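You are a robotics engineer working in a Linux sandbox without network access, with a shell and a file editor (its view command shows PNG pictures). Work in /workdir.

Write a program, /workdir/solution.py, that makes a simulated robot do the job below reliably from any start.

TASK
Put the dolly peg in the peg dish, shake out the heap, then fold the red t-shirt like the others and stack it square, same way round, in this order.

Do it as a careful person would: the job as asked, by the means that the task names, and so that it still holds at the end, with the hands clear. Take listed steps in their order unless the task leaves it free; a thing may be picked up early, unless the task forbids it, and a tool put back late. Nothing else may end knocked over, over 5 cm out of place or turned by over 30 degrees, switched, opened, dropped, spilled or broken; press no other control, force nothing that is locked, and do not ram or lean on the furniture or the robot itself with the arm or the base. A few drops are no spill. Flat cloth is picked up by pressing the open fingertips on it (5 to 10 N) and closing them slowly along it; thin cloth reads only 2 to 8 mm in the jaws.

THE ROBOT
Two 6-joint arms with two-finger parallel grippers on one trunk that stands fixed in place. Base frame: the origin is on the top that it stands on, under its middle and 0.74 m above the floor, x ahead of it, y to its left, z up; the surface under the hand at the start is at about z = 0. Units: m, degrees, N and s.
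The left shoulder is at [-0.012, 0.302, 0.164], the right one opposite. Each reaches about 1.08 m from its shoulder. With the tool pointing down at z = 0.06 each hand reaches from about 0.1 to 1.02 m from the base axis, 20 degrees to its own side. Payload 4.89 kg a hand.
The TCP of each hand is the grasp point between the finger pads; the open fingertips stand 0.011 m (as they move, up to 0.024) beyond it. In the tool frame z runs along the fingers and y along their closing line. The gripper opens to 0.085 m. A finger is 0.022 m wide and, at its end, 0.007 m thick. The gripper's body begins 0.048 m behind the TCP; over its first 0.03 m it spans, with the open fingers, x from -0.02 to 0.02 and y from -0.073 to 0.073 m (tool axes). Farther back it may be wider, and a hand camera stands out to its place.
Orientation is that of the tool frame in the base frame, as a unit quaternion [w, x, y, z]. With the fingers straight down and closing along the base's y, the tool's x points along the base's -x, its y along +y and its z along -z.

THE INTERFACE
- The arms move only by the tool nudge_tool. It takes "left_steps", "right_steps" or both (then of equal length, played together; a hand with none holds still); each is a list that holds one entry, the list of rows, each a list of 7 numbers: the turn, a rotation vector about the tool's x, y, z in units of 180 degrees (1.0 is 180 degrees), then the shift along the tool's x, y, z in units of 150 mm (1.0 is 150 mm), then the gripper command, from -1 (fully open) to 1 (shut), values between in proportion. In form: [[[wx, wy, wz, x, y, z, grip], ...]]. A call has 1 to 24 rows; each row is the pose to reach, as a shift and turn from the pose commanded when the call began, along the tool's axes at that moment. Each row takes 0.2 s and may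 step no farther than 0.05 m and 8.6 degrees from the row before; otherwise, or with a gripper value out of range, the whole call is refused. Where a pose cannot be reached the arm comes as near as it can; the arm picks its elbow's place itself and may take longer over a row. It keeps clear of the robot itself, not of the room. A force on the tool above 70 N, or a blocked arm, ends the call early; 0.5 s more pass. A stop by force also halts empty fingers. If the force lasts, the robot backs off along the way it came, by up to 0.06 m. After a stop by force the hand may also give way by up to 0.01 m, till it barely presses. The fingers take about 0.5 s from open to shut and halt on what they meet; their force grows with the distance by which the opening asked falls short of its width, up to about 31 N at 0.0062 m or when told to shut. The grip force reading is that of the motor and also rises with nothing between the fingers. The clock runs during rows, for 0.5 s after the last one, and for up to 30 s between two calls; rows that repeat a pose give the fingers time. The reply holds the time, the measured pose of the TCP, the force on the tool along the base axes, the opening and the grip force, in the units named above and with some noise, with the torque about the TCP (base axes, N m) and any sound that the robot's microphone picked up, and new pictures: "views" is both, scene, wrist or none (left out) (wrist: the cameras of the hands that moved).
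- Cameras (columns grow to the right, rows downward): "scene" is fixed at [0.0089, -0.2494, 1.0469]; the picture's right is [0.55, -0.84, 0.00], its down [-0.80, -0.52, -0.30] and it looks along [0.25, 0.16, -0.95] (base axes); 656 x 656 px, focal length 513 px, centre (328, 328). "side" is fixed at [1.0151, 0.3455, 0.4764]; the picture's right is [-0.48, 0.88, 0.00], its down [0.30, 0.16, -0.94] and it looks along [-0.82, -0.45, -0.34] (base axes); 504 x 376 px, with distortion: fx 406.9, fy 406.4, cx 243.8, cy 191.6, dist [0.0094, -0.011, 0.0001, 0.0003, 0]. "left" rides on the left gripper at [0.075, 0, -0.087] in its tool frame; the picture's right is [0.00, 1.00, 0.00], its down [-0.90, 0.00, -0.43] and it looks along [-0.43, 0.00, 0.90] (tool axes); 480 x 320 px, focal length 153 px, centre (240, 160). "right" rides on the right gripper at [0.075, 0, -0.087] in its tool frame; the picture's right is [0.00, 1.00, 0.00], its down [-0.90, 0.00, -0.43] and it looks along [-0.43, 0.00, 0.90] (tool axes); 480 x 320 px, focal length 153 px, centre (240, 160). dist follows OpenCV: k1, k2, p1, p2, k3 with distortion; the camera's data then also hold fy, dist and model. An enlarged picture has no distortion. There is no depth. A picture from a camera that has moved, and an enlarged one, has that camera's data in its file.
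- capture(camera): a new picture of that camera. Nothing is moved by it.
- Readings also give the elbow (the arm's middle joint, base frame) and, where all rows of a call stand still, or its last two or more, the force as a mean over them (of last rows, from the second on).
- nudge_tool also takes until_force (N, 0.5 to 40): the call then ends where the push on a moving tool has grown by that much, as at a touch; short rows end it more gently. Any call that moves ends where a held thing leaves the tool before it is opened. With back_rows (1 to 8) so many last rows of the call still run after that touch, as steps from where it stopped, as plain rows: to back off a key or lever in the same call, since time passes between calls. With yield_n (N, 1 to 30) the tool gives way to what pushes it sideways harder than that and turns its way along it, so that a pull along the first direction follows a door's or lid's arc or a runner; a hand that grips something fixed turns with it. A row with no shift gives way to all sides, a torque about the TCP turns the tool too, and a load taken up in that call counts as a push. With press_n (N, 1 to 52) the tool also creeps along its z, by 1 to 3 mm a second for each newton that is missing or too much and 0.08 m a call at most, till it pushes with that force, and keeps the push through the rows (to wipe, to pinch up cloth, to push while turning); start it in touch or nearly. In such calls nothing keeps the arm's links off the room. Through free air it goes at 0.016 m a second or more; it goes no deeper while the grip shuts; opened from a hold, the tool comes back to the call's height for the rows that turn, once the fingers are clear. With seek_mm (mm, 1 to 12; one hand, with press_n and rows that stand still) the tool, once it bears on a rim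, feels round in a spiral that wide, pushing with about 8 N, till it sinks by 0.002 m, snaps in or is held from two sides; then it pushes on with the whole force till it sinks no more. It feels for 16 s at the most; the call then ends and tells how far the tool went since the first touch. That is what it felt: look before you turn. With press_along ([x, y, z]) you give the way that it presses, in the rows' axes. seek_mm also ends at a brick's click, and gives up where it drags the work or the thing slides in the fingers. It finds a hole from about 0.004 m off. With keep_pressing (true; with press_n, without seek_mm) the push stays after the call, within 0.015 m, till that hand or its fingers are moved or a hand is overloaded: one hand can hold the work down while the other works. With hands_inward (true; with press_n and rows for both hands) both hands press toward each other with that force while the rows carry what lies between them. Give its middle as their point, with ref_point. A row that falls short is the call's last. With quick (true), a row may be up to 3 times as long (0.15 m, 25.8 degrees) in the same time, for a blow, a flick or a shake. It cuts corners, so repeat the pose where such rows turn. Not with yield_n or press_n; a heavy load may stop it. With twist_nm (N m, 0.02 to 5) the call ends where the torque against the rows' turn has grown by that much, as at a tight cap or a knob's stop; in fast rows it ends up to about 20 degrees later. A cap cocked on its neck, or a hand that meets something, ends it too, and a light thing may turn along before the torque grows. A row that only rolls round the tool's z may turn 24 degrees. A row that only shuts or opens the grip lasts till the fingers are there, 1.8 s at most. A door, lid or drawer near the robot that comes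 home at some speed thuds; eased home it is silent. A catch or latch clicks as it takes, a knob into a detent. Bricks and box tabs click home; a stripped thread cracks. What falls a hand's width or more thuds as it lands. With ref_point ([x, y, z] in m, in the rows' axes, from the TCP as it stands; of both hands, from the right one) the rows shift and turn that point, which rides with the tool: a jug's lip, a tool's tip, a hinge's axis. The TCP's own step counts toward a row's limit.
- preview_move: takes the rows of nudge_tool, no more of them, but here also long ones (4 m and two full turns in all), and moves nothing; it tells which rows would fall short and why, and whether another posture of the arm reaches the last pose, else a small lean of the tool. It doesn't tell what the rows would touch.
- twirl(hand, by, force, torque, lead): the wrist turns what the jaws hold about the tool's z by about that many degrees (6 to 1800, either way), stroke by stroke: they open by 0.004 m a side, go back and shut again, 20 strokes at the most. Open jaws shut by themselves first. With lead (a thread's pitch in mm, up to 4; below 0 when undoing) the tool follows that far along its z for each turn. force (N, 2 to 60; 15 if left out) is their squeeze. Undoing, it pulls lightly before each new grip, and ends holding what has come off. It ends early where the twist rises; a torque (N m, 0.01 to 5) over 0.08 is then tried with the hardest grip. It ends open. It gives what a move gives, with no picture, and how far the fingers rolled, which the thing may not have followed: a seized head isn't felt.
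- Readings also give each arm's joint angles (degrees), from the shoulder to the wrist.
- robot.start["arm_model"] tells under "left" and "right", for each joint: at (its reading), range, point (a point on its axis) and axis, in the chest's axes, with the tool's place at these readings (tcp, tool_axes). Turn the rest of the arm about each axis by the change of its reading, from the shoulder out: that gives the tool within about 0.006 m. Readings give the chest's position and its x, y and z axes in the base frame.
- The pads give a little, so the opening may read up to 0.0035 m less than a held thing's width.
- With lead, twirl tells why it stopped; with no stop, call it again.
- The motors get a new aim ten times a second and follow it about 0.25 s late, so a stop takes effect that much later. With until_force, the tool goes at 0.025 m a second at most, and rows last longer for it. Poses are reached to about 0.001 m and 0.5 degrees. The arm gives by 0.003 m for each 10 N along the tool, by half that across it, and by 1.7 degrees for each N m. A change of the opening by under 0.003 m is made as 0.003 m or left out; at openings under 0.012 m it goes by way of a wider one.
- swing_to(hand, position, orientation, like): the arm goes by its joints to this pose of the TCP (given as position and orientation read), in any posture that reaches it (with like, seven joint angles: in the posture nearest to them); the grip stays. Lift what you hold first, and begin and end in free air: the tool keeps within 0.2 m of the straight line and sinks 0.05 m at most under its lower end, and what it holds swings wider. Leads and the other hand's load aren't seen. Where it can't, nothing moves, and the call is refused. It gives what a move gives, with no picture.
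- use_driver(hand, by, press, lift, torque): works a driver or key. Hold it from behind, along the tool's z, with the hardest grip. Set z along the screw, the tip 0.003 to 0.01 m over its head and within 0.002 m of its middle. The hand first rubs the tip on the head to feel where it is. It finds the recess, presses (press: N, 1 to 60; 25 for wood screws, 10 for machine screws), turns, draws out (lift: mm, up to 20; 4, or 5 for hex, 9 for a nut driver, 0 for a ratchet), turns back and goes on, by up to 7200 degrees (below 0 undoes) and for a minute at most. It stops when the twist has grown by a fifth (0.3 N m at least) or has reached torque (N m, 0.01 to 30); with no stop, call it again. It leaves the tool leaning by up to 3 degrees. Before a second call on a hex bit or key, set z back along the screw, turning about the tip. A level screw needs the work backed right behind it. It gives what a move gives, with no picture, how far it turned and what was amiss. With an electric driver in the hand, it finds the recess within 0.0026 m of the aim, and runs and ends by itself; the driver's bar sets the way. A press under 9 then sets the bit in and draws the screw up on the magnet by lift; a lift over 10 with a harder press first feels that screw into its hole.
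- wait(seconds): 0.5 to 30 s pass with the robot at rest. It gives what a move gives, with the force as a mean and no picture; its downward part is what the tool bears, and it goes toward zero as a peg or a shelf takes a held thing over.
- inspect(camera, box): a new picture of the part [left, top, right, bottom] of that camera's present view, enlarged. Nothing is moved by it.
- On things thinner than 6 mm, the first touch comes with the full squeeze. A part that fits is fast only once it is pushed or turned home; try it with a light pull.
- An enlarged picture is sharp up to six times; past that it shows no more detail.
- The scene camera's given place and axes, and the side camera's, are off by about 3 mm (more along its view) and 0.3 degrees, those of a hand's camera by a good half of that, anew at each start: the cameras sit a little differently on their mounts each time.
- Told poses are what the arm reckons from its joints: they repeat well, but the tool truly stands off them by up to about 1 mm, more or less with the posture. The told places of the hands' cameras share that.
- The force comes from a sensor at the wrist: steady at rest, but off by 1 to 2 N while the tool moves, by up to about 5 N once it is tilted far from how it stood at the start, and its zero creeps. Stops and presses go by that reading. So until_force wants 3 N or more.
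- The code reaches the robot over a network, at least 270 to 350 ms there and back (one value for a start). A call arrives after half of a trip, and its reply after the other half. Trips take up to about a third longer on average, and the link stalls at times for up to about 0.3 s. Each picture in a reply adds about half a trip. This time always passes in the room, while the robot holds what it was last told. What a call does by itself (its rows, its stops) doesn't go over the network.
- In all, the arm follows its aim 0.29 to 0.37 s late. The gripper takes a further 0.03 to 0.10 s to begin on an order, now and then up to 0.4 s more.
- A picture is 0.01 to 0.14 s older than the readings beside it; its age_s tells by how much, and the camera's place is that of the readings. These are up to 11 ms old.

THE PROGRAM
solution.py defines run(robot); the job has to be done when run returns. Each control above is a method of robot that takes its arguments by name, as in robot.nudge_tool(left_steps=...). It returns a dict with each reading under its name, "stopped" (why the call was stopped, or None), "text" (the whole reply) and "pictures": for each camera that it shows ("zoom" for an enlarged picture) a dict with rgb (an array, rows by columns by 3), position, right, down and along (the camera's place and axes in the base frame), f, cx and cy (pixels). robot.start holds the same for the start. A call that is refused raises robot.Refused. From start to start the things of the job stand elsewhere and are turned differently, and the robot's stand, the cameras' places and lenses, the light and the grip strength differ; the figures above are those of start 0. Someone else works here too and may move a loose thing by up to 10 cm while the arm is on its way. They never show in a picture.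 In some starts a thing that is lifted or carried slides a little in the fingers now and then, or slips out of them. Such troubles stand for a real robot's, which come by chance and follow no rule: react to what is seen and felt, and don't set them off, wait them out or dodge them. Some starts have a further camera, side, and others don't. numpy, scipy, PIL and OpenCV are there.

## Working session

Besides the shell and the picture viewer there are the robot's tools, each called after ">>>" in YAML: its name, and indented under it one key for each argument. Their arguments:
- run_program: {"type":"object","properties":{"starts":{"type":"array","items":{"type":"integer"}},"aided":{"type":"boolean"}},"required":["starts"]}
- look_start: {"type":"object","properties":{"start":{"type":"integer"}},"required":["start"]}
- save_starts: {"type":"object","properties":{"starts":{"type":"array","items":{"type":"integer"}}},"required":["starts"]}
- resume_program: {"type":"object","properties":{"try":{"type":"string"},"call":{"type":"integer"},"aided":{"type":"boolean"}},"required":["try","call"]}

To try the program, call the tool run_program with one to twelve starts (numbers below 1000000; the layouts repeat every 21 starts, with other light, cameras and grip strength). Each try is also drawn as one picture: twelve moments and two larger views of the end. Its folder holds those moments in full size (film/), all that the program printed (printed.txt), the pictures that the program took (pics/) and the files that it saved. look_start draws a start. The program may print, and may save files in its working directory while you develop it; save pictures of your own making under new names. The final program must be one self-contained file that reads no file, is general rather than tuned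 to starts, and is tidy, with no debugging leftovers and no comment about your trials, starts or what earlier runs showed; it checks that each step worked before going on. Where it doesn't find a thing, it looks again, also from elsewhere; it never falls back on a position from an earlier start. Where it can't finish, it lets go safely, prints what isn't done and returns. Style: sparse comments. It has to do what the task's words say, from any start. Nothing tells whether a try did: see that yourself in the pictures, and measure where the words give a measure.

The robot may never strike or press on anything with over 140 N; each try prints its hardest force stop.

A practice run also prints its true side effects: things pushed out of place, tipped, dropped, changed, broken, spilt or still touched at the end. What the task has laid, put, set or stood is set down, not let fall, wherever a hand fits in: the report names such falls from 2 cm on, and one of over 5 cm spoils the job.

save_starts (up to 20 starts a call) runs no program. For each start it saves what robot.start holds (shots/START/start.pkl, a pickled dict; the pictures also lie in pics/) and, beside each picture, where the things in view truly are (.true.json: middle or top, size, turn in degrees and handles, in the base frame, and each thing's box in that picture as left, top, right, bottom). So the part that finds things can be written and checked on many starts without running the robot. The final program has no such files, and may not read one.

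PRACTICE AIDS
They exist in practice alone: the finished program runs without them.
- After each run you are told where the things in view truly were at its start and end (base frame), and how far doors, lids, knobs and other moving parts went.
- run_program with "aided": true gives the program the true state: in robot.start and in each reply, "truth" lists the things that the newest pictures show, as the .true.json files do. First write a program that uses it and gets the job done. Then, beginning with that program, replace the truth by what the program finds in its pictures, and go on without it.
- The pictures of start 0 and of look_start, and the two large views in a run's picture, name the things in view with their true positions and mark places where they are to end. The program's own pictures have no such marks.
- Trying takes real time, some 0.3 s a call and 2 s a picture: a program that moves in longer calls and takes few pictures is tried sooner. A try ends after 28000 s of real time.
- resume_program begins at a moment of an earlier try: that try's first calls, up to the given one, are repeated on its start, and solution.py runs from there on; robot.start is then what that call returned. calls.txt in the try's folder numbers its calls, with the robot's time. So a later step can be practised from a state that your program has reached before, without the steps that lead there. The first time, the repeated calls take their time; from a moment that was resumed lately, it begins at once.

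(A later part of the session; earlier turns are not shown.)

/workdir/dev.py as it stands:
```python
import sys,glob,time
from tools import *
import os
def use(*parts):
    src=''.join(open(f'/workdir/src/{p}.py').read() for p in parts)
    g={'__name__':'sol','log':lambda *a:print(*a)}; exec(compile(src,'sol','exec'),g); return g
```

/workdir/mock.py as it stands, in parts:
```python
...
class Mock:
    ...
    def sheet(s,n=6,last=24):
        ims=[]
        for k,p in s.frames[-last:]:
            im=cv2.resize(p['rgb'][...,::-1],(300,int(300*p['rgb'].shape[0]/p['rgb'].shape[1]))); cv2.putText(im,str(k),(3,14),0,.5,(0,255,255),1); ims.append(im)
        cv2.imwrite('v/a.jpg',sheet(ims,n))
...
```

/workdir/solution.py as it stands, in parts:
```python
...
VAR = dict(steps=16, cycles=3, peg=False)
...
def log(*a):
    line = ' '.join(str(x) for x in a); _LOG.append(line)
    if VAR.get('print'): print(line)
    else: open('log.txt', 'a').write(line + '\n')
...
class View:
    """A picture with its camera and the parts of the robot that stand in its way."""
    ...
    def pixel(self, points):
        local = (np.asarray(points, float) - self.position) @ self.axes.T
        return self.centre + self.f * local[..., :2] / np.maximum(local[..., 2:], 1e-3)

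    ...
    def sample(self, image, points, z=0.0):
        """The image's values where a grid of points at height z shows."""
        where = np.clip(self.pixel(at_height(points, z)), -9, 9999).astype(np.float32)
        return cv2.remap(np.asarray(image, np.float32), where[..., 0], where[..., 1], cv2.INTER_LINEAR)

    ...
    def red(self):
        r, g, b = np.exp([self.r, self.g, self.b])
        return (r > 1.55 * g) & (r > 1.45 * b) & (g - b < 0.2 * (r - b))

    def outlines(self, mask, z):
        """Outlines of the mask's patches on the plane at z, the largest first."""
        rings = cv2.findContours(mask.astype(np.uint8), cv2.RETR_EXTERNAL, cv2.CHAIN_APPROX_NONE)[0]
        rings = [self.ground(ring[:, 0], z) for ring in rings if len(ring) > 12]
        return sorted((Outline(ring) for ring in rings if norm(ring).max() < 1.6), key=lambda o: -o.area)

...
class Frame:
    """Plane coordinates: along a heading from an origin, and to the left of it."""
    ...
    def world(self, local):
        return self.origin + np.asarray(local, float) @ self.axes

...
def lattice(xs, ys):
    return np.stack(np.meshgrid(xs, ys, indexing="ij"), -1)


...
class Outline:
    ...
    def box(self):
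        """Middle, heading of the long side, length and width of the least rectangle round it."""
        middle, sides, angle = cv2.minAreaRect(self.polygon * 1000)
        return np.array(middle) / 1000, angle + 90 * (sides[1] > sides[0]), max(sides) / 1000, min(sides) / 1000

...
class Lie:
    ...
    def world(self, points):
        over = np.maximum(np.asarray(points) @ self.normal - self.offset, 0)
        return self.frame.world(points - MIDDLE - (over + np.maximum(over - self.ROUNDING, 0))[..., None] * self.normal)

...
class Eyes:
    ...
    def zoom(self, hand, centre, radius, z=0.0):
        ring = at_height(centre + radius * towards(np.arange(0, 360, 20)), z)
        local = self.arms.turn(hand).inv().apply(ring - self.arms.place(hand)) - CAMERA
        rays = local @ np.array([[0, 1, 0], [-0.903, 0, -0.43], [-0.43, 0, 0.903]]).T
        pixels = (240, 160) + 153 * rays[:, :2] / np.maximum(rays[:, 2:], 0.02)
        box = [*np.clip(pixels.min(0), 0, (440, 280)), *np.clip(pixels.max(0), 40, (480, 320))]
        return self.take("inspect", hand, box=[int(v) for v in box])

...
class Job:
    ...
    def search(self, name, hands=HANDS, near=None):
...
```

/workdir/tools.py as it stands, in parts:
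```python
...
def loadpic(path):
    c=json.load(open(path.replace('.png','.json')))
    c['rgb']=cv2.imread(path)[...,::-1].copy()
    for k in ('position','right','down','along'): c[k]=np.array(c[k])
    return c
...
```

```bash
cd /workdir && cat src/e_room.py; cat t13.py t16.py zs.py lg.sh; ls runs | grep 019
```

```text
# ---------------------------------------------------------------- looking round

class Eyes:
    """Takes pictures, and brings a hand's camera to where it sees a place."""

    def __init__(self, arms):
        self.arms, self.used = arms, []

    def view(self, picture, camera):
        parts = [some(self.arms.body(h), slice(0, 7 if h == camera else None)) for h in HANDS]
        capsules = [capsule for a, b, radii in parts for capsule in zip(a[0], b[0], radii + 0.006)]
        return View(picture, capsules + list(zip(*Arm.MAST)))

    def take(self, name, camera, **arguments):
        pictures = self.arms.call(name, camera=camera, **arguments)["pictures"]
        for h in HANDS:
            self.arms.sent[h][:3] = self.arms.place(h)
        return self.view(next(iter(pictures.values())), camera)

    def wide(self, camera):
        if camera in HANDS:
            return self.take("inspect", camera, box=[0, 0, 480, 185])
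        return self.take("capture", camera)

    def zoom(self, hand, centre, radius, z=0.0):
        ring = at_height(centre + radius * towards(np.arange(0, 360, 20)), z)
        local = self.arms.turn(hand).inv().apply(ring - self.arms.place(hand)) - CAMERA
        rays = local @ np.array([[0, 1, 0], [-0.903, 0, -0.43], [-0.43, 0, 0.903]]).T
        pixels = (240, 160) + 153 * rays[:, :2] / np.maximum(rays[:, 2:], 0.02)
        box = [*np.clip(pixels.min(0), 0, (440, 280)), *np.clip(pixels.max(0), 40, (480, 320))]
        return self.take("inspect", hand, box=[int(v) for v in box])

    def stations(self, hand, centre, radius, z, bias):
        """Poses from which the hand's camera sees a circle, and their costs."""
        arm, height = self.arms.arm[hand], max(2.05 * radius, 0.24)
        out = unit(centre - arm.base[:2])
        spin, back, aside = (v.ravel() for v in np.meshgrid([0, 45, -45, 90, -90, 140, -140], [-0.2, 0, 0.15, 0.3, 0.45], [0, -0.2, 0.2]))
        slant = back[:, None] * out + aside[:, None] * across(out)
        yaw = arm.yaw_near(centre, heading(out)) + spin
        poses = pose(centre, 0, yaw, self.arms.sent[hand][6], unit(slant) * np.degrees(np.arctan(norm(slant)))[:, None] - bias * towards(yaw))
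        poses[:, :3] = at_height(centre - slant * height, z + height) - tool_turn(poses).apply(CAMERA)
        poses = arm.leaned(poses)
        axes = tool_turn(poses).as_matrix()
        camera = poses[:, :3] + axes @ CAMERA
        ring = at_height(centre + np.vstack([size * radius * towards(np.arange(0, 360, 30)) for size in (0.5, 0.95)]), z)
        x, y, depth = np.moveaxis((ring - camera[:, None]) @ axes, -1, 0)
        seen = (x < 0.38 * depth) & (-x < np.tan(np.radians(27 + bias)) * depth) & (np.abs(y) < 1.3 * depth)
        a, b, radii = some(arm.capsules(poses), slice(0, 7))
        seen &= (segment_gaps(camera[:, None, None], ring[:, None], a[:, None], b[:, None]) > radii).all(-1)
        travel = 12 * norm(poses[:, :3] - self.arms.sent[hand][:3]) + 0.04 * np.abs(yaw - self.arms.sent[hand][3])
        stale = sum(60 * (norm(camera - old) < 0.3 * height) for old in self.used)
        cost = 250 * (1 - seen.mean(1)) + 45 * norm(camera[:, :2] - centre) / height + travel + stale
        return poses, cost + arm.strain(poses, self.arms.ground)

    def aim(self, centre, radius, z=0.0, hands=HANDS, bias=6, again=False):
        """Returns the hand that now looks at the circle; again asks for a new place."""
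        centre = np.asarray(centre, float)
        self.used = self.used[-3:] if again else []
        options = {h: self.stations(h, centre, radius, z, bias) for h in hands}
        hand = min(options, key=lambda h: options[h][1].min())
        goal = options[hand][0][options[hand][1].argmin()]
        self.used.append(goal[:3] + tool_turn(goal)[0].apply(CAMERA))
        ring = at_height(centre + 0.8 * radius * towards(np.arange(0, 360, 45)), z)
        self.arms.fly({hand: goal}, sight=(ring, self.used[-1] + 0 * ring, np.zeros(len(ring))), rest=1)
        return hand

    def look(self, centre, radius, z=0.0, **options):
        self.hand = self.aim(centre, radius, z, **options)
        return self.zoom(self.hand, centre, radius, z)


class Room:
    """The table top as a raster: where it ends and what stands on it."""
    CORNER, CELL, SHAPE = np.array([-0.3, -1.05]), 0.005, (300, 420)

    def __init__(self, views, bases):
        self.cells = self.CORNER + self.CELL * lattice(*map(np.arange, self.SHAPE))
        x, y = np.moveaxis(self.cells, -1, 0)
        known = (x > 0.1) & (x < 0.55) & (np.abs(y) < 0.5)
        bare, covered, vivid, red = np.zeros((4, *self.SHAPE))
        for view in views:
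            steep = norm(self.cells - view.position[:2]) < 1.6 * view.position[2]
            seen = steep & (view.sample(view.open, self.cells) > 0.99)
            cloth = seen & (view.sample(view.red(), self.cells) > 0.5)
            red += cloth
            seen &= ~cloth
            if (seen & known).sum() > 800:
                tint, light = view.sample(cv2.blur(view.tint(), (3, 3)), self.cells), view.sample(view.g, self.cells)
                tint -= np.median(tint[seen & known], 0)
                lit = light > np.median(light[seen & known]) - 0.8
                plain = lit & (np.abs(tint[..., 0] - tint[..., 1]) < 0.29) & (np.abs(tint.sum(-1)) < 0.16)
                bare += seen & plain
                covered += seen & ~plain
                vivid += seen & lit & (tint[..., 1] < -0.6) & (tint.sum(-1) < -0.3)
                known = bare > covered
        vivid = ndimage.binary_opening(vivid > bare, iterations=5)
        votes = np.where(ndimage.binary_dilation(vivid, iterations=6), 0.3, np.sign(bare - covered) - 0.03)
        votes[[0, -1]] = votes[:, [0, -1]] = -0.03
        frame, size = self.rectangle(votes)
        self.edge = -frame.beyond(self.cells, size)
        red = ndimage.binary_opening((red > 0) & (self.edge > 0), iterations=4)
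        self.heap, self.stack = self.largest(red), self.largest(vivid & (self.edge > 0))
        self.fixed = (covered > bare) & (self.edge > 0.025) & ~ndimage.binary_dilation(red, iterations=8)
        self.fixed = ndimage.binary_opening(self.fixed, iterations=2)
        for base in bases:
            self.fixed |= norm(self.cells - base[:2]) < 0.1
        self.fixed |= norm(self.cells) < 0.065
        self.things = {}
        self.note()

    def largest(self, mask):
        labels = ndimage.label(mask)[0]
        return self.cells[labels == np.bincount(labels[mask]).argmax()].mean(0) if mask.any() else None

    def rectangle(self, votes):
        """Frame and size of the rectangle that holds the most votes."""
        axis, best = np.arange(-1.2, 1.2, 0.008), (-np.inf,)
        for angle in np.arange(-45, 45, 1.0):
            frame = Frame((0.35, 0), angle)
            turned = self.lookup(votes, frame.world(lattice(axis, axis)))
            spans = [slice(125, 175)] * 2
            for k in (0, 1) * 3:
                total = np.cumsum((turned.T if k else turned)[:, spans[1 - k]].sum(1))
                end = np.argmax(total - np.minimum.accumulate(total))
                spans[k] = slice(total[:end + 1].argmin() + 1, end + 1)
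            if turned[tuple(spans)].sum() > best[0]:
                ends = axis[[[span.start, span.stop - 1] for span in spans]]
                best = turned[tuple(spans)].sum(), Frame(frame.world(ends.mean(1)), angle), np.ptp(ends, axis=1) + 0.008
        return best[1:]

    def offset(self, view, feature):
        """A feature of the picture, taken from that of the bare table; 0 where the robot is in the way."""
        cells = self.cells[::2, ::2]
        bare = (self.inside(cells) > 0.02) & (self.clear(cells) > 0.01) & (view.sample(view.open, cells) > 0.99)
        return (feature - np.median(view.sample(feature, cells)[bare] if bare.any() else feature)) * view.open

    def note(self, **things):
        """Things are given as (frame, size, height)."""
        self.things.update(things)
        taken = self.fixed.copy()
        self.heights = 0.012 * self.fixed
        for frame, size, height in self.things.values():
            taken |= frame.beyond(self.cells, size) < 0
            self.heights = np.maximum(self.heights, height * (frame.beyond(self.cells, size) < 0.01))
        self.gaps = self.CELL * (ndimage.distance_transform_edt(~taken) - ndimage.distance_transform_edt(taken))

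    def lookup(self, raster, points):
        index = np.clip(np.round((points - self.CORNER) / self.CELL).astype(int), 0, np.array(self.SHAPE) - 1)
        return raster[index[..., 0], index[..., 1]]

    def inside(self, points):
        return self.lookup(self.edge, points)

    def clear(self, points):
        return self.lookup(self.gaps, points)

    def height(self, points):
        return self.lookup(self.heights, points)


# ---------------------------------------------------------------- the things

PEG, DISH = (0.095, 0.014), (0.125, 0.066)
DISH_TOP, PILE_TOP, PILE_RIM = 0.03, 0.048, 0.005


def find_pile(view, near):
    """Frame (heading to the collar) and size of the top shirt of the pile."""
    colour = np.median(view.sample(view.tint(), near + lattice(*[np.linspace(-0.04, 0.04, 9)] * 2), PILE_TOP), (0, 1))
    alike = cv2.morphologyEx(np.uint8(norm(view.tint() - colour) < 0.24), cv2.MORPH_OPEN, np.ones((5, 5)))
    for outline in view.outlines(alike, PILE_TOP - 0.006)[:1]:
        middle, angle, length, width = outline.box()
        ends = [view.neckline(Frame(middle + towards(a) * (length / 2 - 0.014), a), PILE_TOP, alike) for a in (angle, angle + 180)]
        log('   pile', middle.round(3), round(angle), np.round([length, width, outline.area / length / width, *ends], 3))  #DBG
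        if (outline.area > 0.8 * length * width and 0.15 < width < length < 0.28 and view.whole(outline, PILE_TOP)
                and max(ends) > min(ends) + 0.022):
            return Frame(middle, angle + 180 * np.argmax(ends)), np.array([length, width]) + 2 * PILE_RIM
    return None


def find_small(view, room, name, centre=(0.3, 0), radius=0.7, z=0.014, least=0.17):
    """The frame of the dish, by its pale rim, or of the peg, by its wood."""
    pile, size, _ = room.things["pile"]
    feature, shape, rim, z = (view.r, DISH, 0.005, DISH_TOP) if name == "dish" else (view.r - view.b, PEG, None, z)
    feature = room.offset(view, feature) * ~ndimage.binary_dilation(view.red(), iterations=3)
    score, frame = view.find_box(feature, shape, z, centre, radius, 0.001 if radius < 0.15 else 0.003,
                                 lambda p: (room.inside(p) > 0.01) & (pile.beyond(p, size) > 0.025), rim)
    log('   %s score %.2f' % (name, score), frame.origin.round(3), frame.angle)  #DBG
    return frame if score > least else None
import glob,cv2,sys,os
from tools import *
ims=[]
for s in sys.argv[2].split(','):
    r=f'runs/{sys.argv[1]}_start{s}'
    fs=sorted(glob.glob(r+'/pics/*zoom.png'))[-int(sys.argv[3]):]
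    for f in fs:
        im=cv2.imread(f); k=300/max(im.shape[:2]); im=cv2.resize(im,None,fx=k,fy=k,interpolation=cv2.INTER_AREA)
        cv2.putText(im,s+':'+os.path.basename(f)[:3],(3,14),0,.5,(0,255,255),1); ims.append(im)
cv2.imwrite('v/a.jpg',sheet(ims,int(sys.argv[3])),[1,88])
# strip and package pictures, rectified: t16.py run starts
from dev import *
import solution as S
S.VAR['print']=1
ims=[]
for s in sys.argv[2].split(','):
    fs=sorted(glob.glob(f'runs/{sys.argv[1]}_start{s}/pics/*zoom.png')); last=None; got=[]
    for f in fs:
        v=S.View(loadpic(f))
        if v.position[2]>0.45 and v.position[0]>0.9: continue
        os_=v.outlines(v.red(),0.01)
        if not os_: continue
        o=os_[0]; x,y,a,l,w=np.hstack(o.box())
        if 0.4<l<0.46 and 0.16<w<0.22 and o.area>0.066: last=(f,v,S.Frame((x,y),a))
        elif last and l<0.35 and o.area>0.03:
            for (ff,vv,z) in ((last[0],last[1],0.01),(f,v,0.025)):
                g=last[2].world(S.lattice(np.arange(0.25,-0.25,-0.001),np.arange(0.125,-0.125,-0.001)))
                im=np.uint8(np.clip(vv.sample(vv.rgb[...,::-1],g,z)*1.4,0,255))
                cv2.putText(im,s+':'+os.path.basename(ff)[:3],(3,14),0,.5,(255,255,255),1); ims.append(im)
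            last=None
cv2.imwrite('v/a.jpg',sheet(ims,int(sys.argv[3]) if len(sys.argv)>3 else 8),[1,88])
import sys,glob,cv2,os
from tools import *
# zs.py run_start first_call ncol size [last]
run=sys.argv[1]; a=int(sys.argv[2]); n=int(sys.argv[3]); h=int(sys.argv[4]); b=int(sys.argv[5]) if len(sys.argv)>5 else 9999
T={int(l.split()[0]):l.split()[1] for l in open(f'runs/{run}/calls.txt')}
ims=[]
for f in sorted(glob.glob(f'runs/{run}/pics/*zoom.png')):
    k=int(os.path.basename(f)[:3])
    if not a<=k<=b: continue
    im=cv2.imread(f); s=h/max(im.shape[:2]); im=cv2.resize(im,None,fx=s,fy=s,interpolation=cv2.INTER_AREA)
    cv2.putText(im,f'{k} t{T.get(k)}',(3,14),0,.5,(0,255,255),1); ims.append(im)
cv2.imwrite('v/a.jpg',sheet(ims,n),[1,88]); print(len(ims))
# lg.sh run start
grep -v "score\|peg plan\|costs\|pinched" runs/$1_start$2/log.txt | cut -c1-${3:-200}
019_start21
019_start22
019_start23
019_start25
019_start26
019_start28
019_start30
019_start31
019_start34
019_start35
019_start36
019_start41
```

```bash
cd /workdir && for s in 22 23 25 26 28 30 31 34 35 36; do echo "== $s"; grep -E "VARIANT|^folded|RESULT|^halve|^strip" runs/019_start$s/log.txt | cut -c1-150; done
```

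```text
== 22
VARIANT {'sleeves': 0, 'lean': 50, 'sidelean': 0, 'out': 0.04, 'depth': 0.013}
strip [-0.012  0.524 -0.002  0.435] [0.172 0.173 0.175 0.176 0.176 0.178 0.178 0.178 0.179 0.176 0.173 0.174 0.174 0.173 0.17 ]
halve [ 0.399 -0.003  0.13   3.149]
folded [0.487 0.354] 429 size [0.205 0.187] fill 0.93 jut 0.005 collar 0.056
folded [ 0.54  -0.218] 182 size [0.216 0.216] fill 0.80 jut 0.009 collar 0.067
RESULT [0.016 0.014] 1 [-0.012  0.026]
VARIANT {'sleeves': 1, 'lean': 50, 'sidelean': 0, 'out': 0.025, 'depth': 0.007}
strip [-0.01  -0.704  0.007  0.425] [0.161 0.165 0.171 0.174 0.178 0.18  0.181 0.182 0.181 0.182 0.18  0.179 0.176 0.174 0.177]
halve [ 0.399 -0.002  0.137  0.496]
folded [0.329 0.164] 218 size [0.204 0.192] fill 0.88 jut 0.007 collar 0.070
folded [ 0.552 -0.202] 187 size [0.196 0.202] fill 0.89 jut 0.004 collar 0.067
RESULT [ 0.008 -0.003] 6 [-0.032  0.012]
VARIANT {'sleeves': 0, 'lean': 20, 'sidelean': 0, 'out': 0.025, 'depth': 0.007}
strip [-0.007  0.837  0.001  0.43 ] [0.185 0.186 0.185 0.184 0.183 0.181 0.179 0.178 0.179 0.179 0.18  0.181 0.184 0.183 0.181]
halve [ 0.396 -0.001  0.144  0.314]
folded [0.325 0.132] 221 size [0.225 0.191] fill 0.88 jut 0.009 collar 0.079
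folded [ 0.558 -0.205] 186 size [0.225 0.193] fill 0.92 jut 0.002 collar 0.072
RESULT [-0.003  0.002] 4 [-0.004  0.003]
== 23
VARIANT {'sleeves': 1, 'lean': 20, 'sidelean': 30, 'out': 0.025, 'depth': 0.007}
strip [-0.012 -0.957  0.001  0.43 ] [0.156 0.161 0.163 0.162 0.165 0.166 0.169 0.169 0.169 0.169 0.166 0.165 0.165 0.169 0.166]
halve [0.397 0.001 0.126 3.407]
folded [0.494 0.085] 246 size [0.212 0.172] fill 0.91 jut 0.006 collar 0.058
folded [ 0.29 -0.2 ] 136 size [0.219 0.176] fill 0.88 jut 0.007 collar 0.068
RESULT [-0.004  0.004] 1 [-0.007 -0.013]
VARIANT {'sleeves': 0, 'lean': 20, 'sidelean': 0, 'out': 0.04, 'depth': 0.013}
strip [-0.008 -0.8    0.001  0.431] [0.163 0.164 0.165 0.163 0.164 0.163 0.161 0.16  0.16  0.157 0.156 0.157 0.153 0.151 0.147]
halve [ 0.402 -0.003  0.107 -3.936]
folded [0.515 0.093] 245 size [0.226 0.167] fill 0.88 jut 0.002 collar 0.076
folded [ 0.287 -0.217] 132 size [0.215 0.173] fill 0.92 jut 0.001 collar 0.065
RESULT [-0.014  0.019] -3 [-0.013 -0.016]
VARIANT {'sleeves': 1, 'lean': 20, 'sidelean': 30, 'out': 0.04, 'depth': 0.007}
strip [-0.005 -2.61  -0.     0.431] [0.177 0.178 0.179 0.181 0.181 0.181 0.181 0.182 0.179 0.176 0.173 0.17  0.168 0.17  0.168]
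halve [ 0.402 -0.004  0.128 -1.643]
folded [0.499 0.248] 506 size [0.207 0.184] fill 0.92 jut 0.003 collar 0.055
folded [ 0.287 -0.198] 138 size [0.216 0.195] fill 0.88 jut 0.007 collar 0.079
RESULT [-0.     0.005] 3 [-0.011  0.007]
== 25
VARIANT {'sleeves': 1, 'lean': 35, 'sidelean': 0, 'out': 0.04, 'depth': 0.013}
strip [-0.013 -0.216  0.001  0.438] [0.164 0.167 0.171 0.175 0.179 0.181 0.183 0.184 0.184 0.183 0.181 0.18  0.181 0.183 0.18 ]
halve [ 0.4   -0.     0.139 -3.66 ]
folded [0.419 0.091] 227 size [0.216 0.183] fill 0.89 jut 0.006 collar 0.064
folded [ 0.247 -0.234] 147 size [0.222 0.194] fill 0.89 jut 0.003 collar 0.076
RESULT [0.005 0.003] 4 [-0.004  0.005]
VARIANT {'sleeves': 0, 'lean': 20, 'sidelean': 0, 'out': 0.04, 'depth': 0.013}
strip [-0.007  0.143 -0.001  0.428] [0.165 0.166 0.169 0.172 0.173 0.175 0.175 0.176 0.175 0.174 0.172 0.171 0.168 0.165 0.165]
halve [ 0.396 -0.004  0.125 -1.996]
folded [0.418 0.125] 226 size [0.204 0.18 ] fill 0.90 jut 0.007 collar 0.076
folded [ 0.245 -0.236] 148 size [0.211 0.183] fill 0.88 jut 0.005 collar 0.040
RESULT [0.004 0.004] 5 [-0.016 -0.005]
VARIANT {'sleeves': 1, 'lean': 20, 'sidelean': 0, 'out': 0.04, 'depth': 0.013}
strip [-0.011 -1.52  -0.001  0.435] [0.16  0.162 0.163 0.165 0.165 0.166 0.166 0.165 0.165 0.164 0.162 0.161 0.161 0.161 0.161]
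halve [ 0.4   -0.001  0.123 -2.773]
folded [0.406 0.113] 225 size [0.217 0.171] fill 0.89 jut 0.004 collar 0.048
folded [ 0.249 -0.233] 144 size [0.22  0.178] fill 0.90 jut 0.004 collar 0.071
RESULT [0.002 0.001] 1 [-0.006 -0.01 ]
== 26
VARIANT {'sleeves': 0, 'lean': 50, 'sidelean': 0, 'out': 0.04, 'depth': 0.013}
strip [ 0.001 -0.214 -0.007  0.438] [0.163 0.168 0.174 0.178 0.181 0.184 0.185 0.187 0.186 0.185 0.185 0.186 0.185 0.183 0.175]
halve [ 0.404 -0.012  0.13  -6.121]
folded [0.532 0.483] 515 size [0.218 0.195] fill 0.88 jut 0.006 collar 0.044
folded [0.388 0.045] 132 size [0.219 0.198] fill 0.87 jut 0.008 collar 0.070
RESULT [0.003 0.003] -2 [-0.01   0.009]
VARIANT {'sleeves': 1, 'lean': 35, 'sidelean': 0, 'out': 0.025, 'depth': 0.007}
strip [ 0.012 -4.396 -0.     0.432] [0.156 0.165 0.172 0.176 0.18  0.184 0.185 0.185 0.183 0.179 0.176 0.17  0.169 0.169 0.168]
halve [ 0.409 -0.002  0.125  1.975]
folded [0.552 0.483] 521 size [0.212 0.192] fill 0.92 jut 0.002 collar 0.068
folded [0.387 0.05 ] 132 size [0.216 0.198] fill 0.88 jut 0.008 collar 0.072
RESULT [0.008 0.001] -1 [-0.012  0.008]
VARIANT {'sleeves': 0, 'lean': 50, 'sidelean': 30, 'out': 0.025, 'depth': 0.007}
strip [ 0.003 -1.206 -0.002  0.434] [0.187 0.191 0.193 0.194 0.193 0.192 0.192 0.191 0.189 0.185 0.184 0.183 0.182 0.181 0.176]
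halve [ 0.406 -0.     0.138  1.992]
folded [0.545 0.489] 514 size [0.216 0.197] fill 0.92 jut 0.002 collar 0.060
folded [0.391 0.048] 134 size [0.216 0.205] fill 0.92 jut 0.003 collar 0.062
RESULT [ 0.002 -0.001] 1 [-0.012  0.016]
== 28
VARIANT {'sleeves': 0, 'lean': 35, 'sidelean': 30, 'out': 0.025, 'depth': 0.007}
strip [ 0.002 -1.436 -0.     0.433] [0.198 0.199 0.2   0.2   0.199 0.195 0.193 0.193 0.191 0.189 0.185 0.186 0.183 0.181 0.172]
halve [ 0.409  0.004  0.121 -3.9  ]
folded [0.298 0.16 ] 221 size [0.227 0.206] fill 0.88 jut 0.003 collar 0.061
folded [ 0.599 -0.184] 177 size [0.246 0.288] fill 0.69 jut 0.025 collar 0.063
RESULT [-0.018  0.002] 1 [0.016 0.097]
VARIANT {'sleeves': 1, 'lean': 50, 'sidelean': 30, 'out': 0.04, 'depth': 0.013}
strip [-0.009 -0.945  0.002  0.434] [0.175 0.177 0.178 0.181 0.182 0.184 0.184 0.183 0.18  0.18  0.177 0.175 0.175 0.173 0.171]
halve [0.404 0.002 0.133 0.411]
folded [0.434 0.29 ] 518 size [0.22  0.187] fill 0.87 jut 0.007 collar 0.025
folded [ 0.582 -0.186] 179 size [0.225 0.194] fill 0.89 jut 0.006 collar 0.080
RESULT [-0.001  0.005] 3 [-0.006  0.002]
VARIANT {'sleeves': 0, 'lean': 20, 'sidelean': 0, 'out': 0.04, 'depth': 0.013}
strip [ 0.005 -1.305  0.001  0.43 ] [0.19  0.19  0.19  0.19  0.189 0.189 0.186 0.184 0.183 0.179 0.177 0.176 0.174 0.17  0.16 ]
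halve [ 0.401 -0.008  0.111  1.341]
folded [0.307 0.169] 219 size [0.224 0.197] fill 0.90 jut 0.003 collar 0.067
folded [ 0.593 -0.189] 175 size [0.226 0.197] fill 0.89 jut 0.003 collar 0.080
RESULT [-0.013  0.008] -1 [-0.004  0.006]
== 30
VARIANT {'sleeves': 0, 'lean': 20, 'sidelean': 0, 'out': 0.04, 'depth': 0.013}
strip [-0.011  1.047 -0.     0.433] [0.173 0.177 0.177 0.176 0.175 0.175 0.175 0.174 0.174 0.173 0.173 0.174 0.175 0.176 0.174]
halve [ 0.398 -0.003  0.138 -5.443]
folded [0.449 0.101] 231 size [0.215 0.182] fill 0.91 jut 0.005 collar 0.064
folded [ 0.287 -0.192] 135 size [0.214 0.185] fill 0.90 jut 0.004 collar 0.061
RESULT [-0.001 -0.   ] 1 [-0.015 -0.006]
VARIANT {'sleeves': 1, 'lean': 35, 'sidelean': 0, 'out': 0.04, 'depth': 0.007}
strip [-0.01  -1.265  0.002  0.432] [0.166 0.167 0.171 0.173 0.174 0.175 0.175 0.176 0.175 0.172 0.17  0.169 0.167 0.169 0.172]
halve [ 0.405 -0.004  0.128  1.023]
folded [0.44  0.123] 219 size [0.224 0.198] fill 0.81 jut 0.009 collar 0.046
folded [ 0.285 -0.2  ] 134 size [0.237 0.235] fill 0.78 jut 0.016 collar 0.060
RESULT [-0.005  0.006] 0 [0.008 0.045]
VARIANT {'sleeves': 0, 'lean': 20, 'sidelean': 30, 'out': 0.025, 'depth': 0.007}
strip [-0.021  0.86  -0.001  0.433] [0.164 0.164 0.166 0.168 0.17  0.17  0.169 0.168 0.167 0.167 0.165 0.164 0.162 0.162 0.162]
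halve [ 0.41  -0.004  0.119 -1.995]
folded [0.419 0.132] 221 size [0.226 0.185] fill 0.83 jut 0.015 collar 0.058
folded [ 0.291 -0.19 ] 130 size [0.228 0.189] fill 0.83 jut 0.011 collar 0.078
RESULT [ 0.003 -0.006] 4 [-0.002 -0.003]
== 31
VARIANT {'sleeves': 1, 'lean': 35, 'sidelean': 30, 'out': 0.025, 'depth': 0.013}
strip [-0.014 -0.438  0.001  0.431] [0.16  0.163 0.164 0.166 0.167 0.168 0.168 0.168 0.168 0.167 0.167 0.165 0.164 0.163 0.161]
halve [ 0.401 -0.002  0.117  2.357]
folded [0.415 0.118] 224 size [0.203 0.176] fill 0.88 jut 0.005 collar 0.055
folded [ 0.205 -0.261] 147 size [0.214 0.178] fill 0.91 jut 0.005 collar 0.066
RESULT [0.007 0.003] 2 [-0.011 -0.009]
VARIANT {'sleeves': 0, 'lean': 35, 'sidelean': 30, 'out': 0.025, 'depth': 0.013}
strip [-0.006 -0.963  0.001  0.429] [0.168 0.166 0.169 0.171 0.172 0.171 0.171 0.169 0.167 0.164 0.163 0.161 0.158 0.157 0.152]
halve [ 0.398 -0.     0.106 -4.966]
folded [0.422 0.091] 229 size [0.216 0.171] fill 0.89 jut 0.002 collar 0.063
folded [ 0.212 -0.265] 152 size [0.212 0.182] fill 0.87 jut 0.006 collar 0.071
RESULT [-0.001  0.003] 7 [-0.015 -0.006]
VARIANT {'sleeves': 1, 'lean': 35, 'sidelean': 30, 'out': 0.04, 'depth': 0.013}
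strip [-0.016 -0.103  0.004  0.425] [0.161 0.161 0.164 0.166 0.166 0.168 0.169 0.17  0.17  0.168 0.166 0.163 0.163 0.164 0.164]
halve [ 0.391 -0.001  0.13   6.024]
folded [0.41  0.117] 222 size [0.215 0.176] fill 0.91 jut 0.006 collar 0.072
folded [ 0.213 -0.26 ] 148 size [0.219 0.182] fill 0.89 jut 0.006 collar 0.065
RESULT [0.001 0.003] 4 [-0.007 -0.008]
== 34
VARIANT {'sleeves': 0, 'lean': 20, 'sidelean': 0, 'out': 0.025, 'depth': 0.007}
strip [-0.014  1.914 -0.001  0.428] [0.178 0.182 0.184 0.186 0.187 0.188 0.186 0.185 0.184 0.183 0.182 0.181 0.18  0.178 0.175]
halve [ 0.4   -0.001  0.134  7.22 ]
folded [0.372 0.17 ] 224 size [0.21  0.187] fill 0.91 jut 0.002 collar 0.065
folded [ 0.58  -0.232] 182 size [0.208 0.192] fill 0.89 jut 0.006 collar 0.073
RESULT [0.006 0.001] 6 [-0.02   0.002]
VARIANT {'sleeves': 1, 'lean': 20, 'sidelean': 0, 'out': 0.025, 'depth': 0.007}
strip [-0.005 -2.403  0.001  0.429] [0.168 0.163 0.168 0.17  0.171 0.169 0.169 0.168 0.167 0.163 0.161 0.158 0.158 0.158 0.157]
halve [0.404 0.003 0.115 1.635]
folded [0.392 0.139] 228 size [0.22  0.178] fill 0.90 jut 0.005 collar 0.067
folded [ 0.592 -0.235] 171 size [0.234 0.206] fill 0.85 jut 0.003 collar 0.067
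RESULT [-0.005  0.004] -5 [0.006 0.017]
VARIANT {'sleeves': 0, 'lean': 20, 'sidelean': 0, 'out': 0.025, 'depth': 0.007}
strip [-0.008  0.547 -0.002  0.43 ] [0.164 0.165 0.169 0.174 0.177 0.178 0.179 0.18  0.18  0.18  0.178 0.179 0.178 0.176 0.173]
halve [ 0.403 -0.003  0.134  1.54 ]
folded [0.385 0.15 ] 225 size [0.218 0.185] fill 0.91 jut 0.003 collar 0.069
folded [ 0.583 -0.23 ] 179 size [0.218 0.19 ] fill 0.90 jut 0.004 collar 0.068
RESULT [ 0.004 -0.   ] 2 [-0.01   0.001]
== 35
VARIANT {'sleeves': 1, 'lean': 20, 'sidelean': 0, 'out': 0.04, 'depth': 0.013}
strip [-0.012 -1.076  0.001  0.436] [0.163 0.164 0.166 0.167 0.169 0.17  0.172 0.173 0.174 0.173 0.171 0.169 0.168 0.168 0.167]
halve [ 0.402 -0.004  0.126 -0.426]
folded [0.417 0.115] 223 size [0.224 0.19 ] fill 0.91 jut 0.005 collar 0.065
folded [ 0.247 -0.232] 145 size [0.226 0.205] fill 0.89 jut 0.005 collar 0.057
RESULT [0.002 0.004] 3 [0.001 0.018]
VARIANT {'sleeves': 0, 'lean': 50, 'sidelean': 30, 'out': 0.025, 'depth': 0.007}
strip [-0.012  0.947 -0.003  0.434] [0.171 0.176 0.179 0.18  0.18  0.179 0.179 0.178 0.179 0.178 0.179 0.18  0.181 0.18  0.177]
halve [ 0.404 -0.003  0.139 -3.073]
folded [0.42  0.099] 227 size [0.212 0.178] fill 0.94 jut 0.001 collar 0.063
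folded [ 0.249 -0.234] 145 size [0.219 0.193] fill 0.89 jut 0.008 collar 0.073
RESULT [-0.002  0.003] 4 [-0.007  0.006]
VARIANT {'sleeves': 1, 'lean': 20, 'sidelean': 0, 'out': 0.04, 'depth': 0.013}
strip [-0.008 -1.513  0.001  0.437] [0.168 0.172 0.175 0.174 0.174 0.173 0.173 0.173 0.173 0.171 0.17  0.167 0.167 0.169 0.168]
halve [ 0.408  0.001  0.126 -4.192]
folded [0.424 0.097] 223 size [0.216 0.183] fill 0.90 jut 0.005 collar 0.062
folded [ 0.245 -0.229] 148 size [0.214 0.19 ] fill 0.91 jut 0.002 collar 0.076
RESULT [0.    0.005] 6 [-0.012  0.002]
== 36
VARIANT {'sleeves': 0, 'lean': 35, 'sidelean': 0, 'out': 0.025, 'depth': 0.013}
strip [-0.003 -0.658  0.002  0.425] [0.177 0.18  0.182 0.182 0.182 0.183 0.182 0.183 0.183 0.181 0.18  0.18  0.179 0.177 0.173]
halve [ 0.396 -0.006  0.123 -5.131]
folded [0.42  0.098] 229 size [0.21  0.187] fill 0.89 jut 0.005 collar 0.054
folded [ 0.221 -0.242] 137 size [0.219 0.192] fill 0.86 jut 0.006 collar 0.026
RESULT [ 0.009 -0.001] 4 [-0.009  0.004]
VARIANT {'sleeves': 1, 'lean': 35, 'sidelean': 30, 'out': 0.04, 'depth': 0.013}
strip [-0.009 -0.262 -0.002  0.439] [0.161 0.165 0.168 0.171 0.173 0.174 0.177 0.179 0.179 0.179 0.179 0.179 0.179 0.18  0.178]
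halve [ 0.405 -0.003  0.139 -1.751]
folded [0.627 0.218] 394 size [0.216 0.187] fill 0.91 jut 0.004 collar 0.056
folded [ 0.218 -0.258] 131 size [0.212 0.195] fill 0.91 jut 0.003 collar 0.054
RESULT [-0.002  0.013] -2 [-0.017  0.005]
VARIANT {'sleeves': 0, 'lean': 50, 'sidelean': 30, 'out': 0.025, 'depth': 0.007}
strip [-0.001  0.286 -0.001  0.433] [0.18  0.182 0.182 0.186 0.189 0.19  0.189 0.19  0.19  0.19  0.188 0.187 0.186 0.181 0.18 ]
halve [ 0.408 -0.004  0.136 -3.694]
folded [0.422 0.079] 238 size [0.215 0.199] fill 0.89 jut 0.006 collar 0.055
folded [ 0.221 -0.244] 136 size [0.217 0.202] fill 0.89 jut 0.003 collar 0.068
RESULT [0.006 0.002] 3 [-0.012  0.012]
```

```bash
cd /workdir && python3 t16.py 019 22,23,25,26,28 6 && python3 -c "
import cv2;print(cv2.imread('v/a.jpg').shape)"
```

```text
(2500, 1500, 3)
```

```bash
cd /workdir && cat > t17.py <<'EOF'
# packages (table and pile): t17.py run starts which(0 table,1 pile) size ncol
from dev import *
import solution as S, re
S.VAR['print']=1
ims=[]; which=int(sys.argv[3]); size=int(sys.argv[4])
for s in sys.argv[2].split(','):
    r=f'runs/{sys.argv[1]}_start{s}'
    fs=sorted(glob.glob(r+'/pics/*zoom.png'))
    L=[l for l in open(r+'/log.txt') if l.startswith('folded')][which::2]
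    pts=[np.array([float(x) for x in re.search(r'\[(.*?)\] (-?\d+)',l).group(1).split()]+[float(re.search(r'\] (-?\d+)',l).group(1))]) for l in L]
    k=0
    for f in fs:
        if k>=len(pts): break
        v=S.View(loadpic(f))
        if v.position[2]>0.45 and v.position[0]>0.9: continue
        z=0.068 if which else 0.018
        os_=v.outlines(v.red(),z)
        if not os_: continue
        o=os_[0]; x,y,a,l,w=np.hstack(o.box())
        if l<0.32 and o.area>0.03 and np.hypot(x-pts[k][0],y-pts[k][1])<0.015:
            if 'prev' in dir() and prev[0]==s and int(os.path.basename(f)[:3])-prev[1]<8: continue
            g=S.Frame(pts[k][:2],pts[k][2]).world(S.lattice(np.linspace(0.15,-0.15,size),np.linspace(0.13,-0.13,int(size*13/15))))
            im=np.uint8(np.clip(v.sample(v.rgb[...,::-1],g,z+0.005)*1.3,0,255))
            cv2.putText(im,s+':'+os.path.basename(f)[:3],(3,14),0,.5,(255,255,255),1); ims.append(im); k+=1; prev=(s,int(os.path.basename(f)[:3]))
cv2.imwrite('v/a.jpg',sheet(ims,int(sys.argv[5])),[1,88]); print(len(ims))
EOF
python3 t17.py 019 22,23,25,26,28,30,31,34,35,36 1 300 6
```

```text
30
```

View /workdir/v/a.jpg

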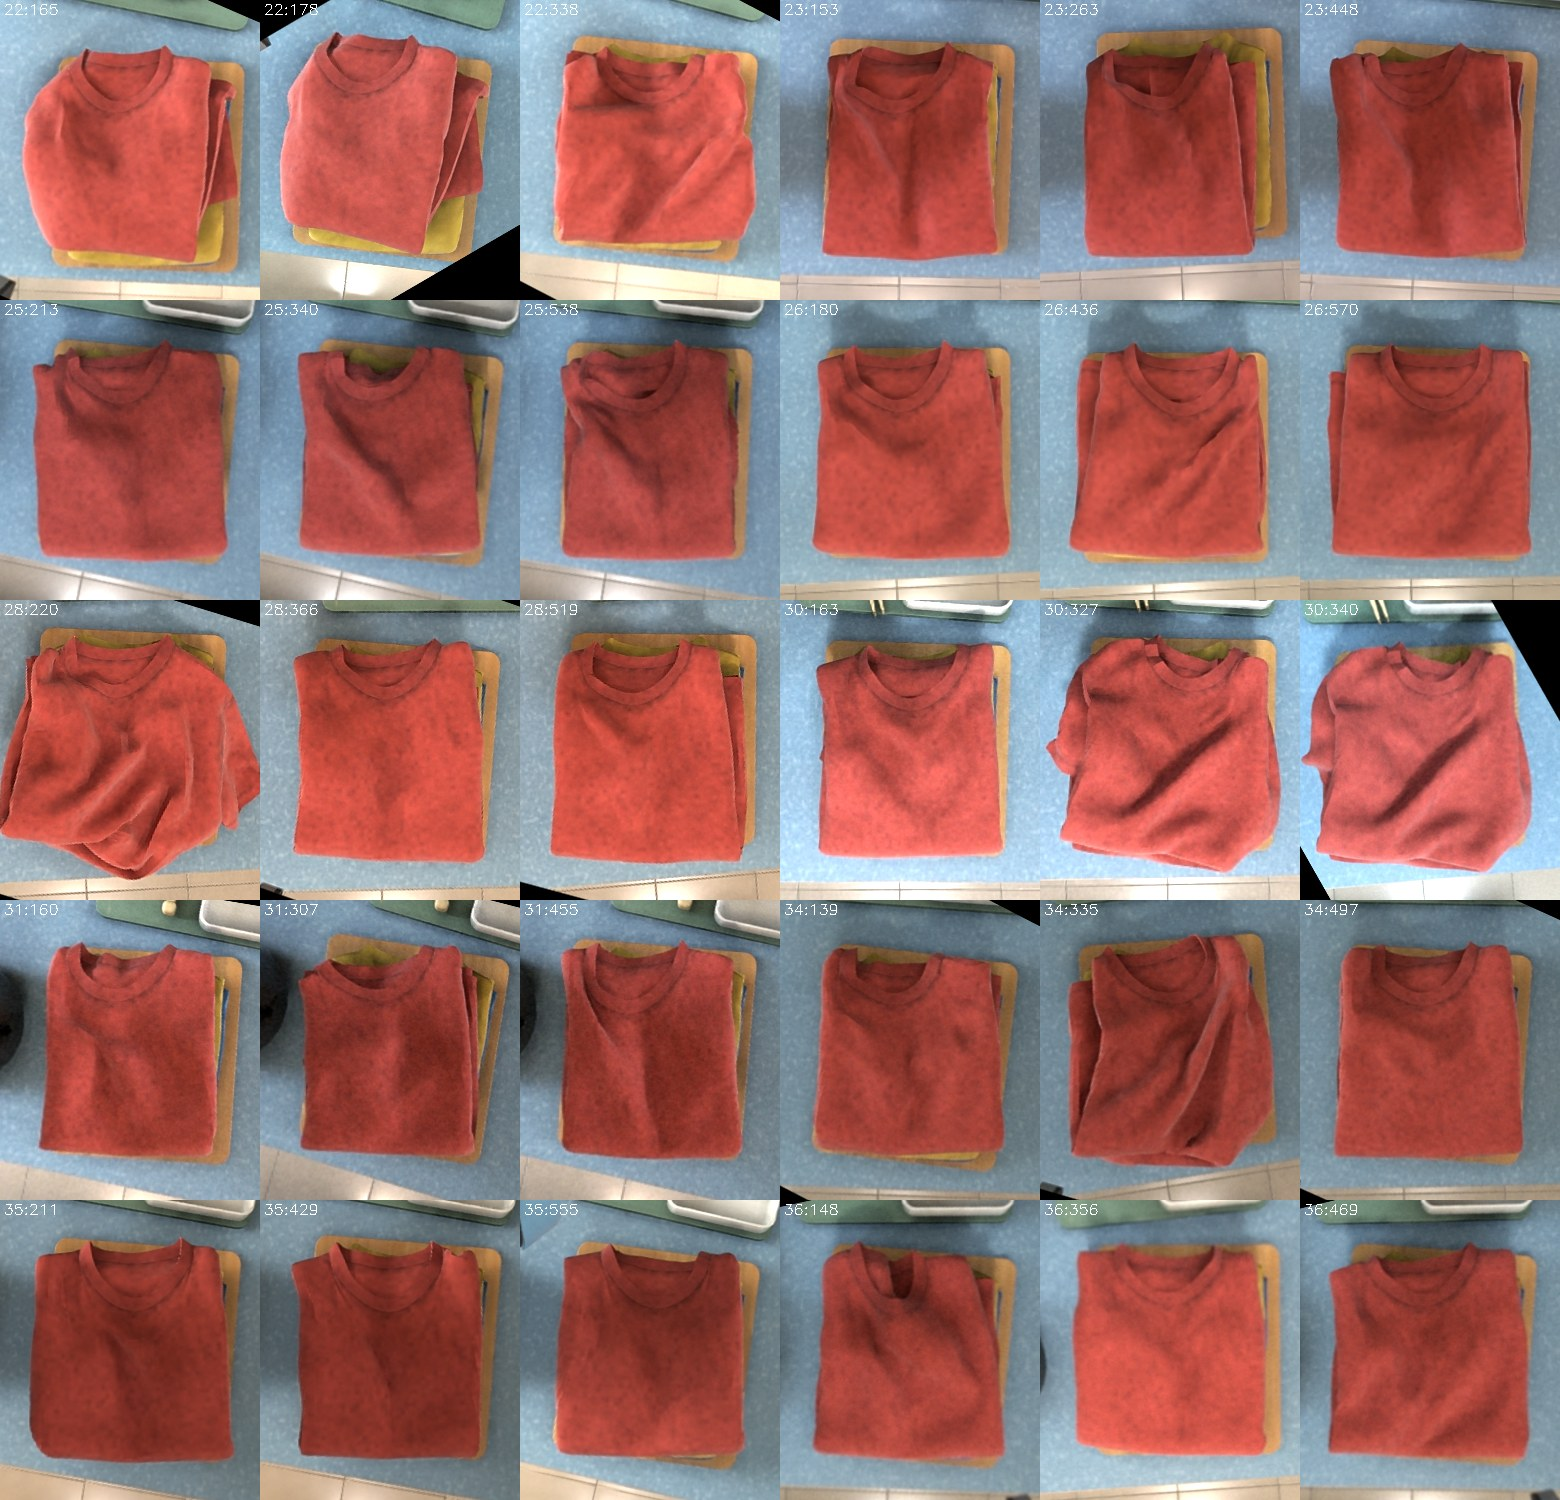

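```bash
cd /workdir && python3 t17.py 019 22,23,25,26,28,30,31,34,35,36 0 300 6
```

```text
30
```

View /workdir/v/a.jpg

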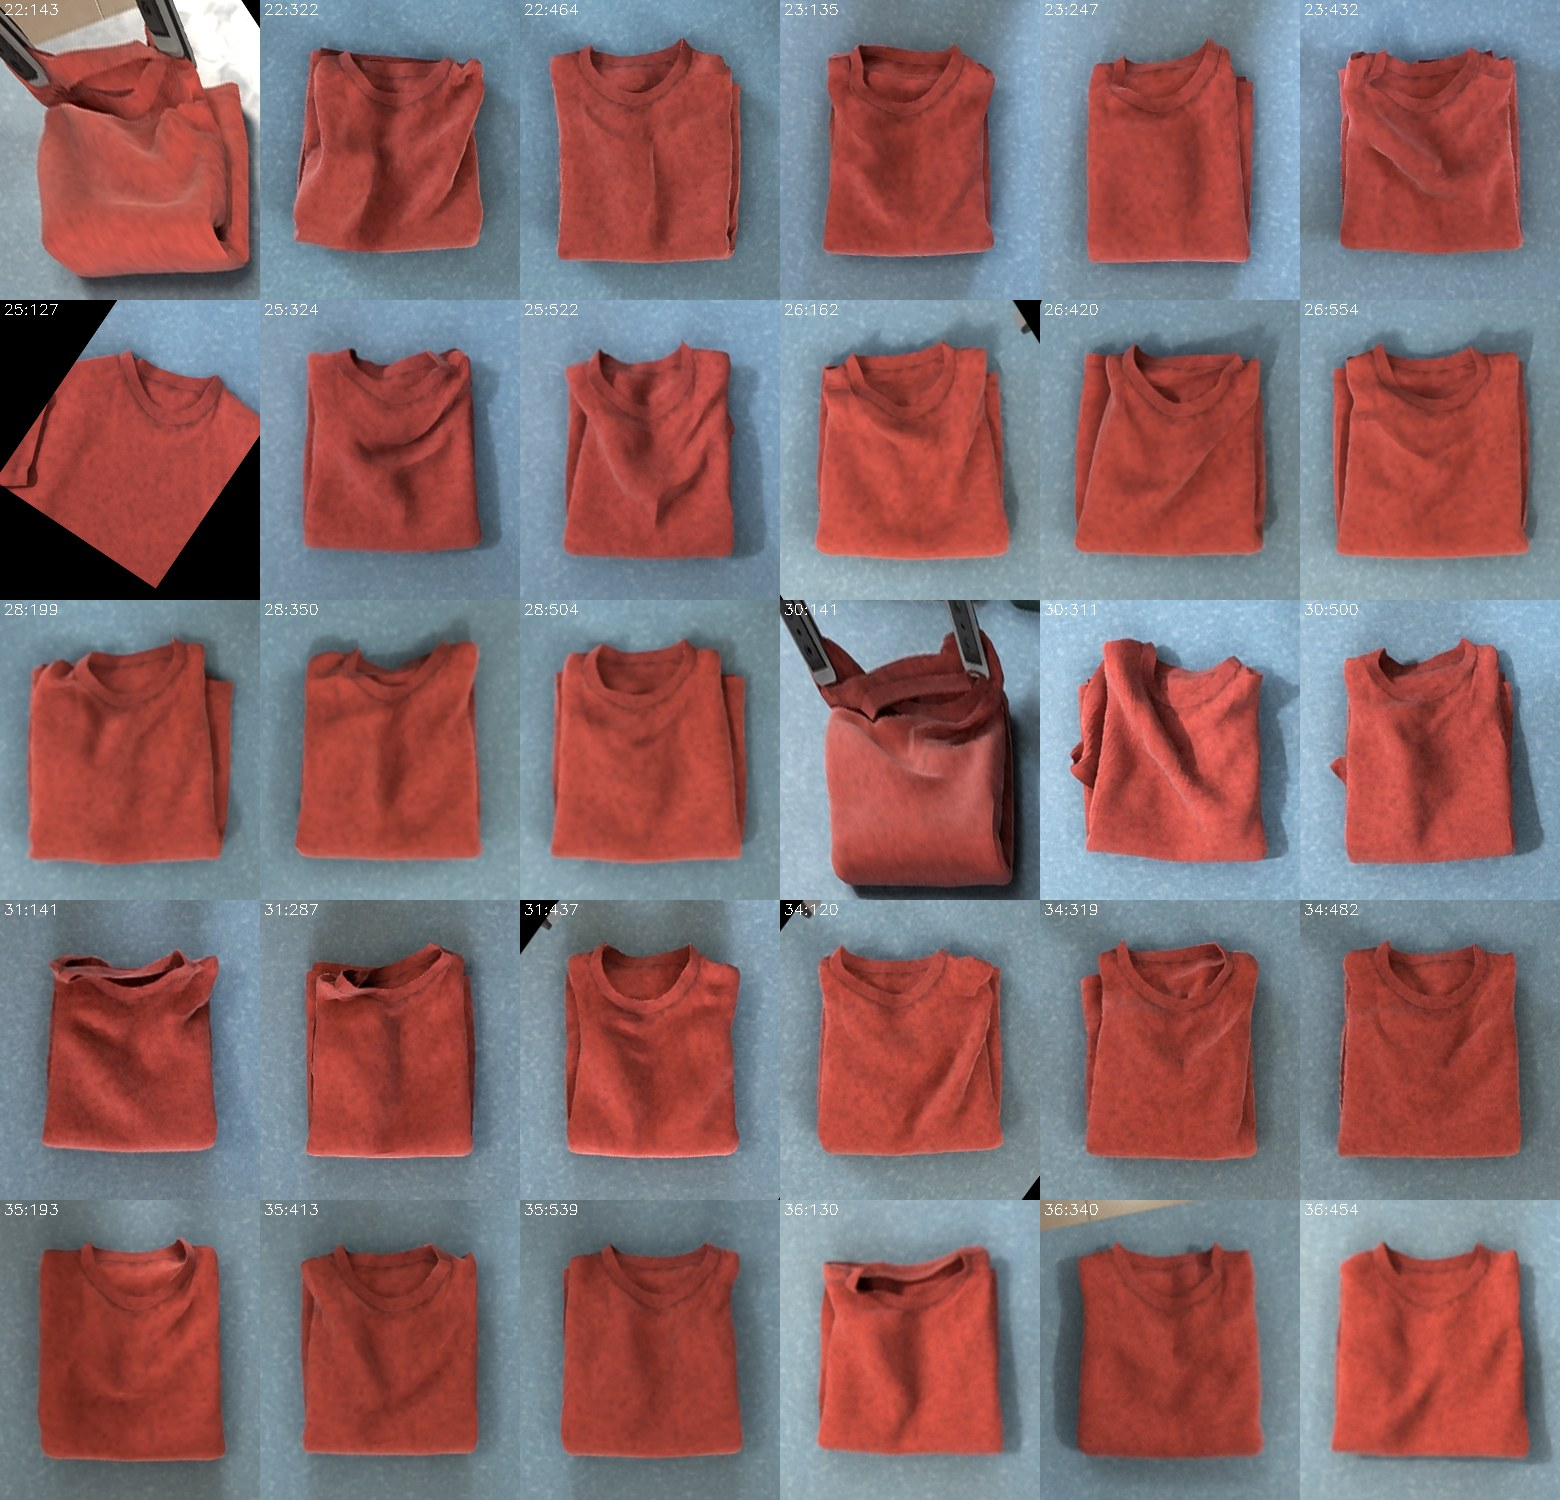

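```bash
cd /workdir && cat > t18.py <<'EOF'
from dev import *
import solution as S, re
ims=[]
for s in sys.argv[2].split(','):
    r=f'runs/{sys.argv[1]}_start{s}'
    fs=sorted(glob.glob(r+'/pics/*zoom.png'))
    print(s, re.findall(r'see \d+ .*\[\((\w+), ([\d.]+)\)\]\nfolded', open(r+'/log.txt').read()))
    pile=[l for l in open(r+'/log.txt') if l.startswith('   pile')][0]
    p=np.array([float(x) for x in re.search(r'\[(.*?)\]',pile).group(1).split()])
    for f in fs:
        P=loadpic(f)
        if abs(P['position'][2]-0.47)<0.2 and P['position'][0]>0.85:
            v=S.View(P); px=v.pixel(np.r_[p,0.07])
            if np.abs(px-v.size/2).max()<v.size[0]*0.12:
                im=cv2.imread(f); k=380/im.shape[1]; im=cv2.resize(im,None,fx=k,fy=k,interpolation=cv2.INTER_AREA)
                cv2.putText(im,s+':'+os.path.basename(f)[:3],(3,14),0,.5,(255,255,255),1); ims.append(im)
cv2.imwrite('v/a.jpg',sheet(ims,4),[1,88]); print(len(ims))
EOF
python3 t18.py 019 22,23,25,26,28,30,31,34,35,36
```

```text
22 []
23 []
25 []
26 []
28 []
30 []
31 []
34 []
35 []
36 []
13
```

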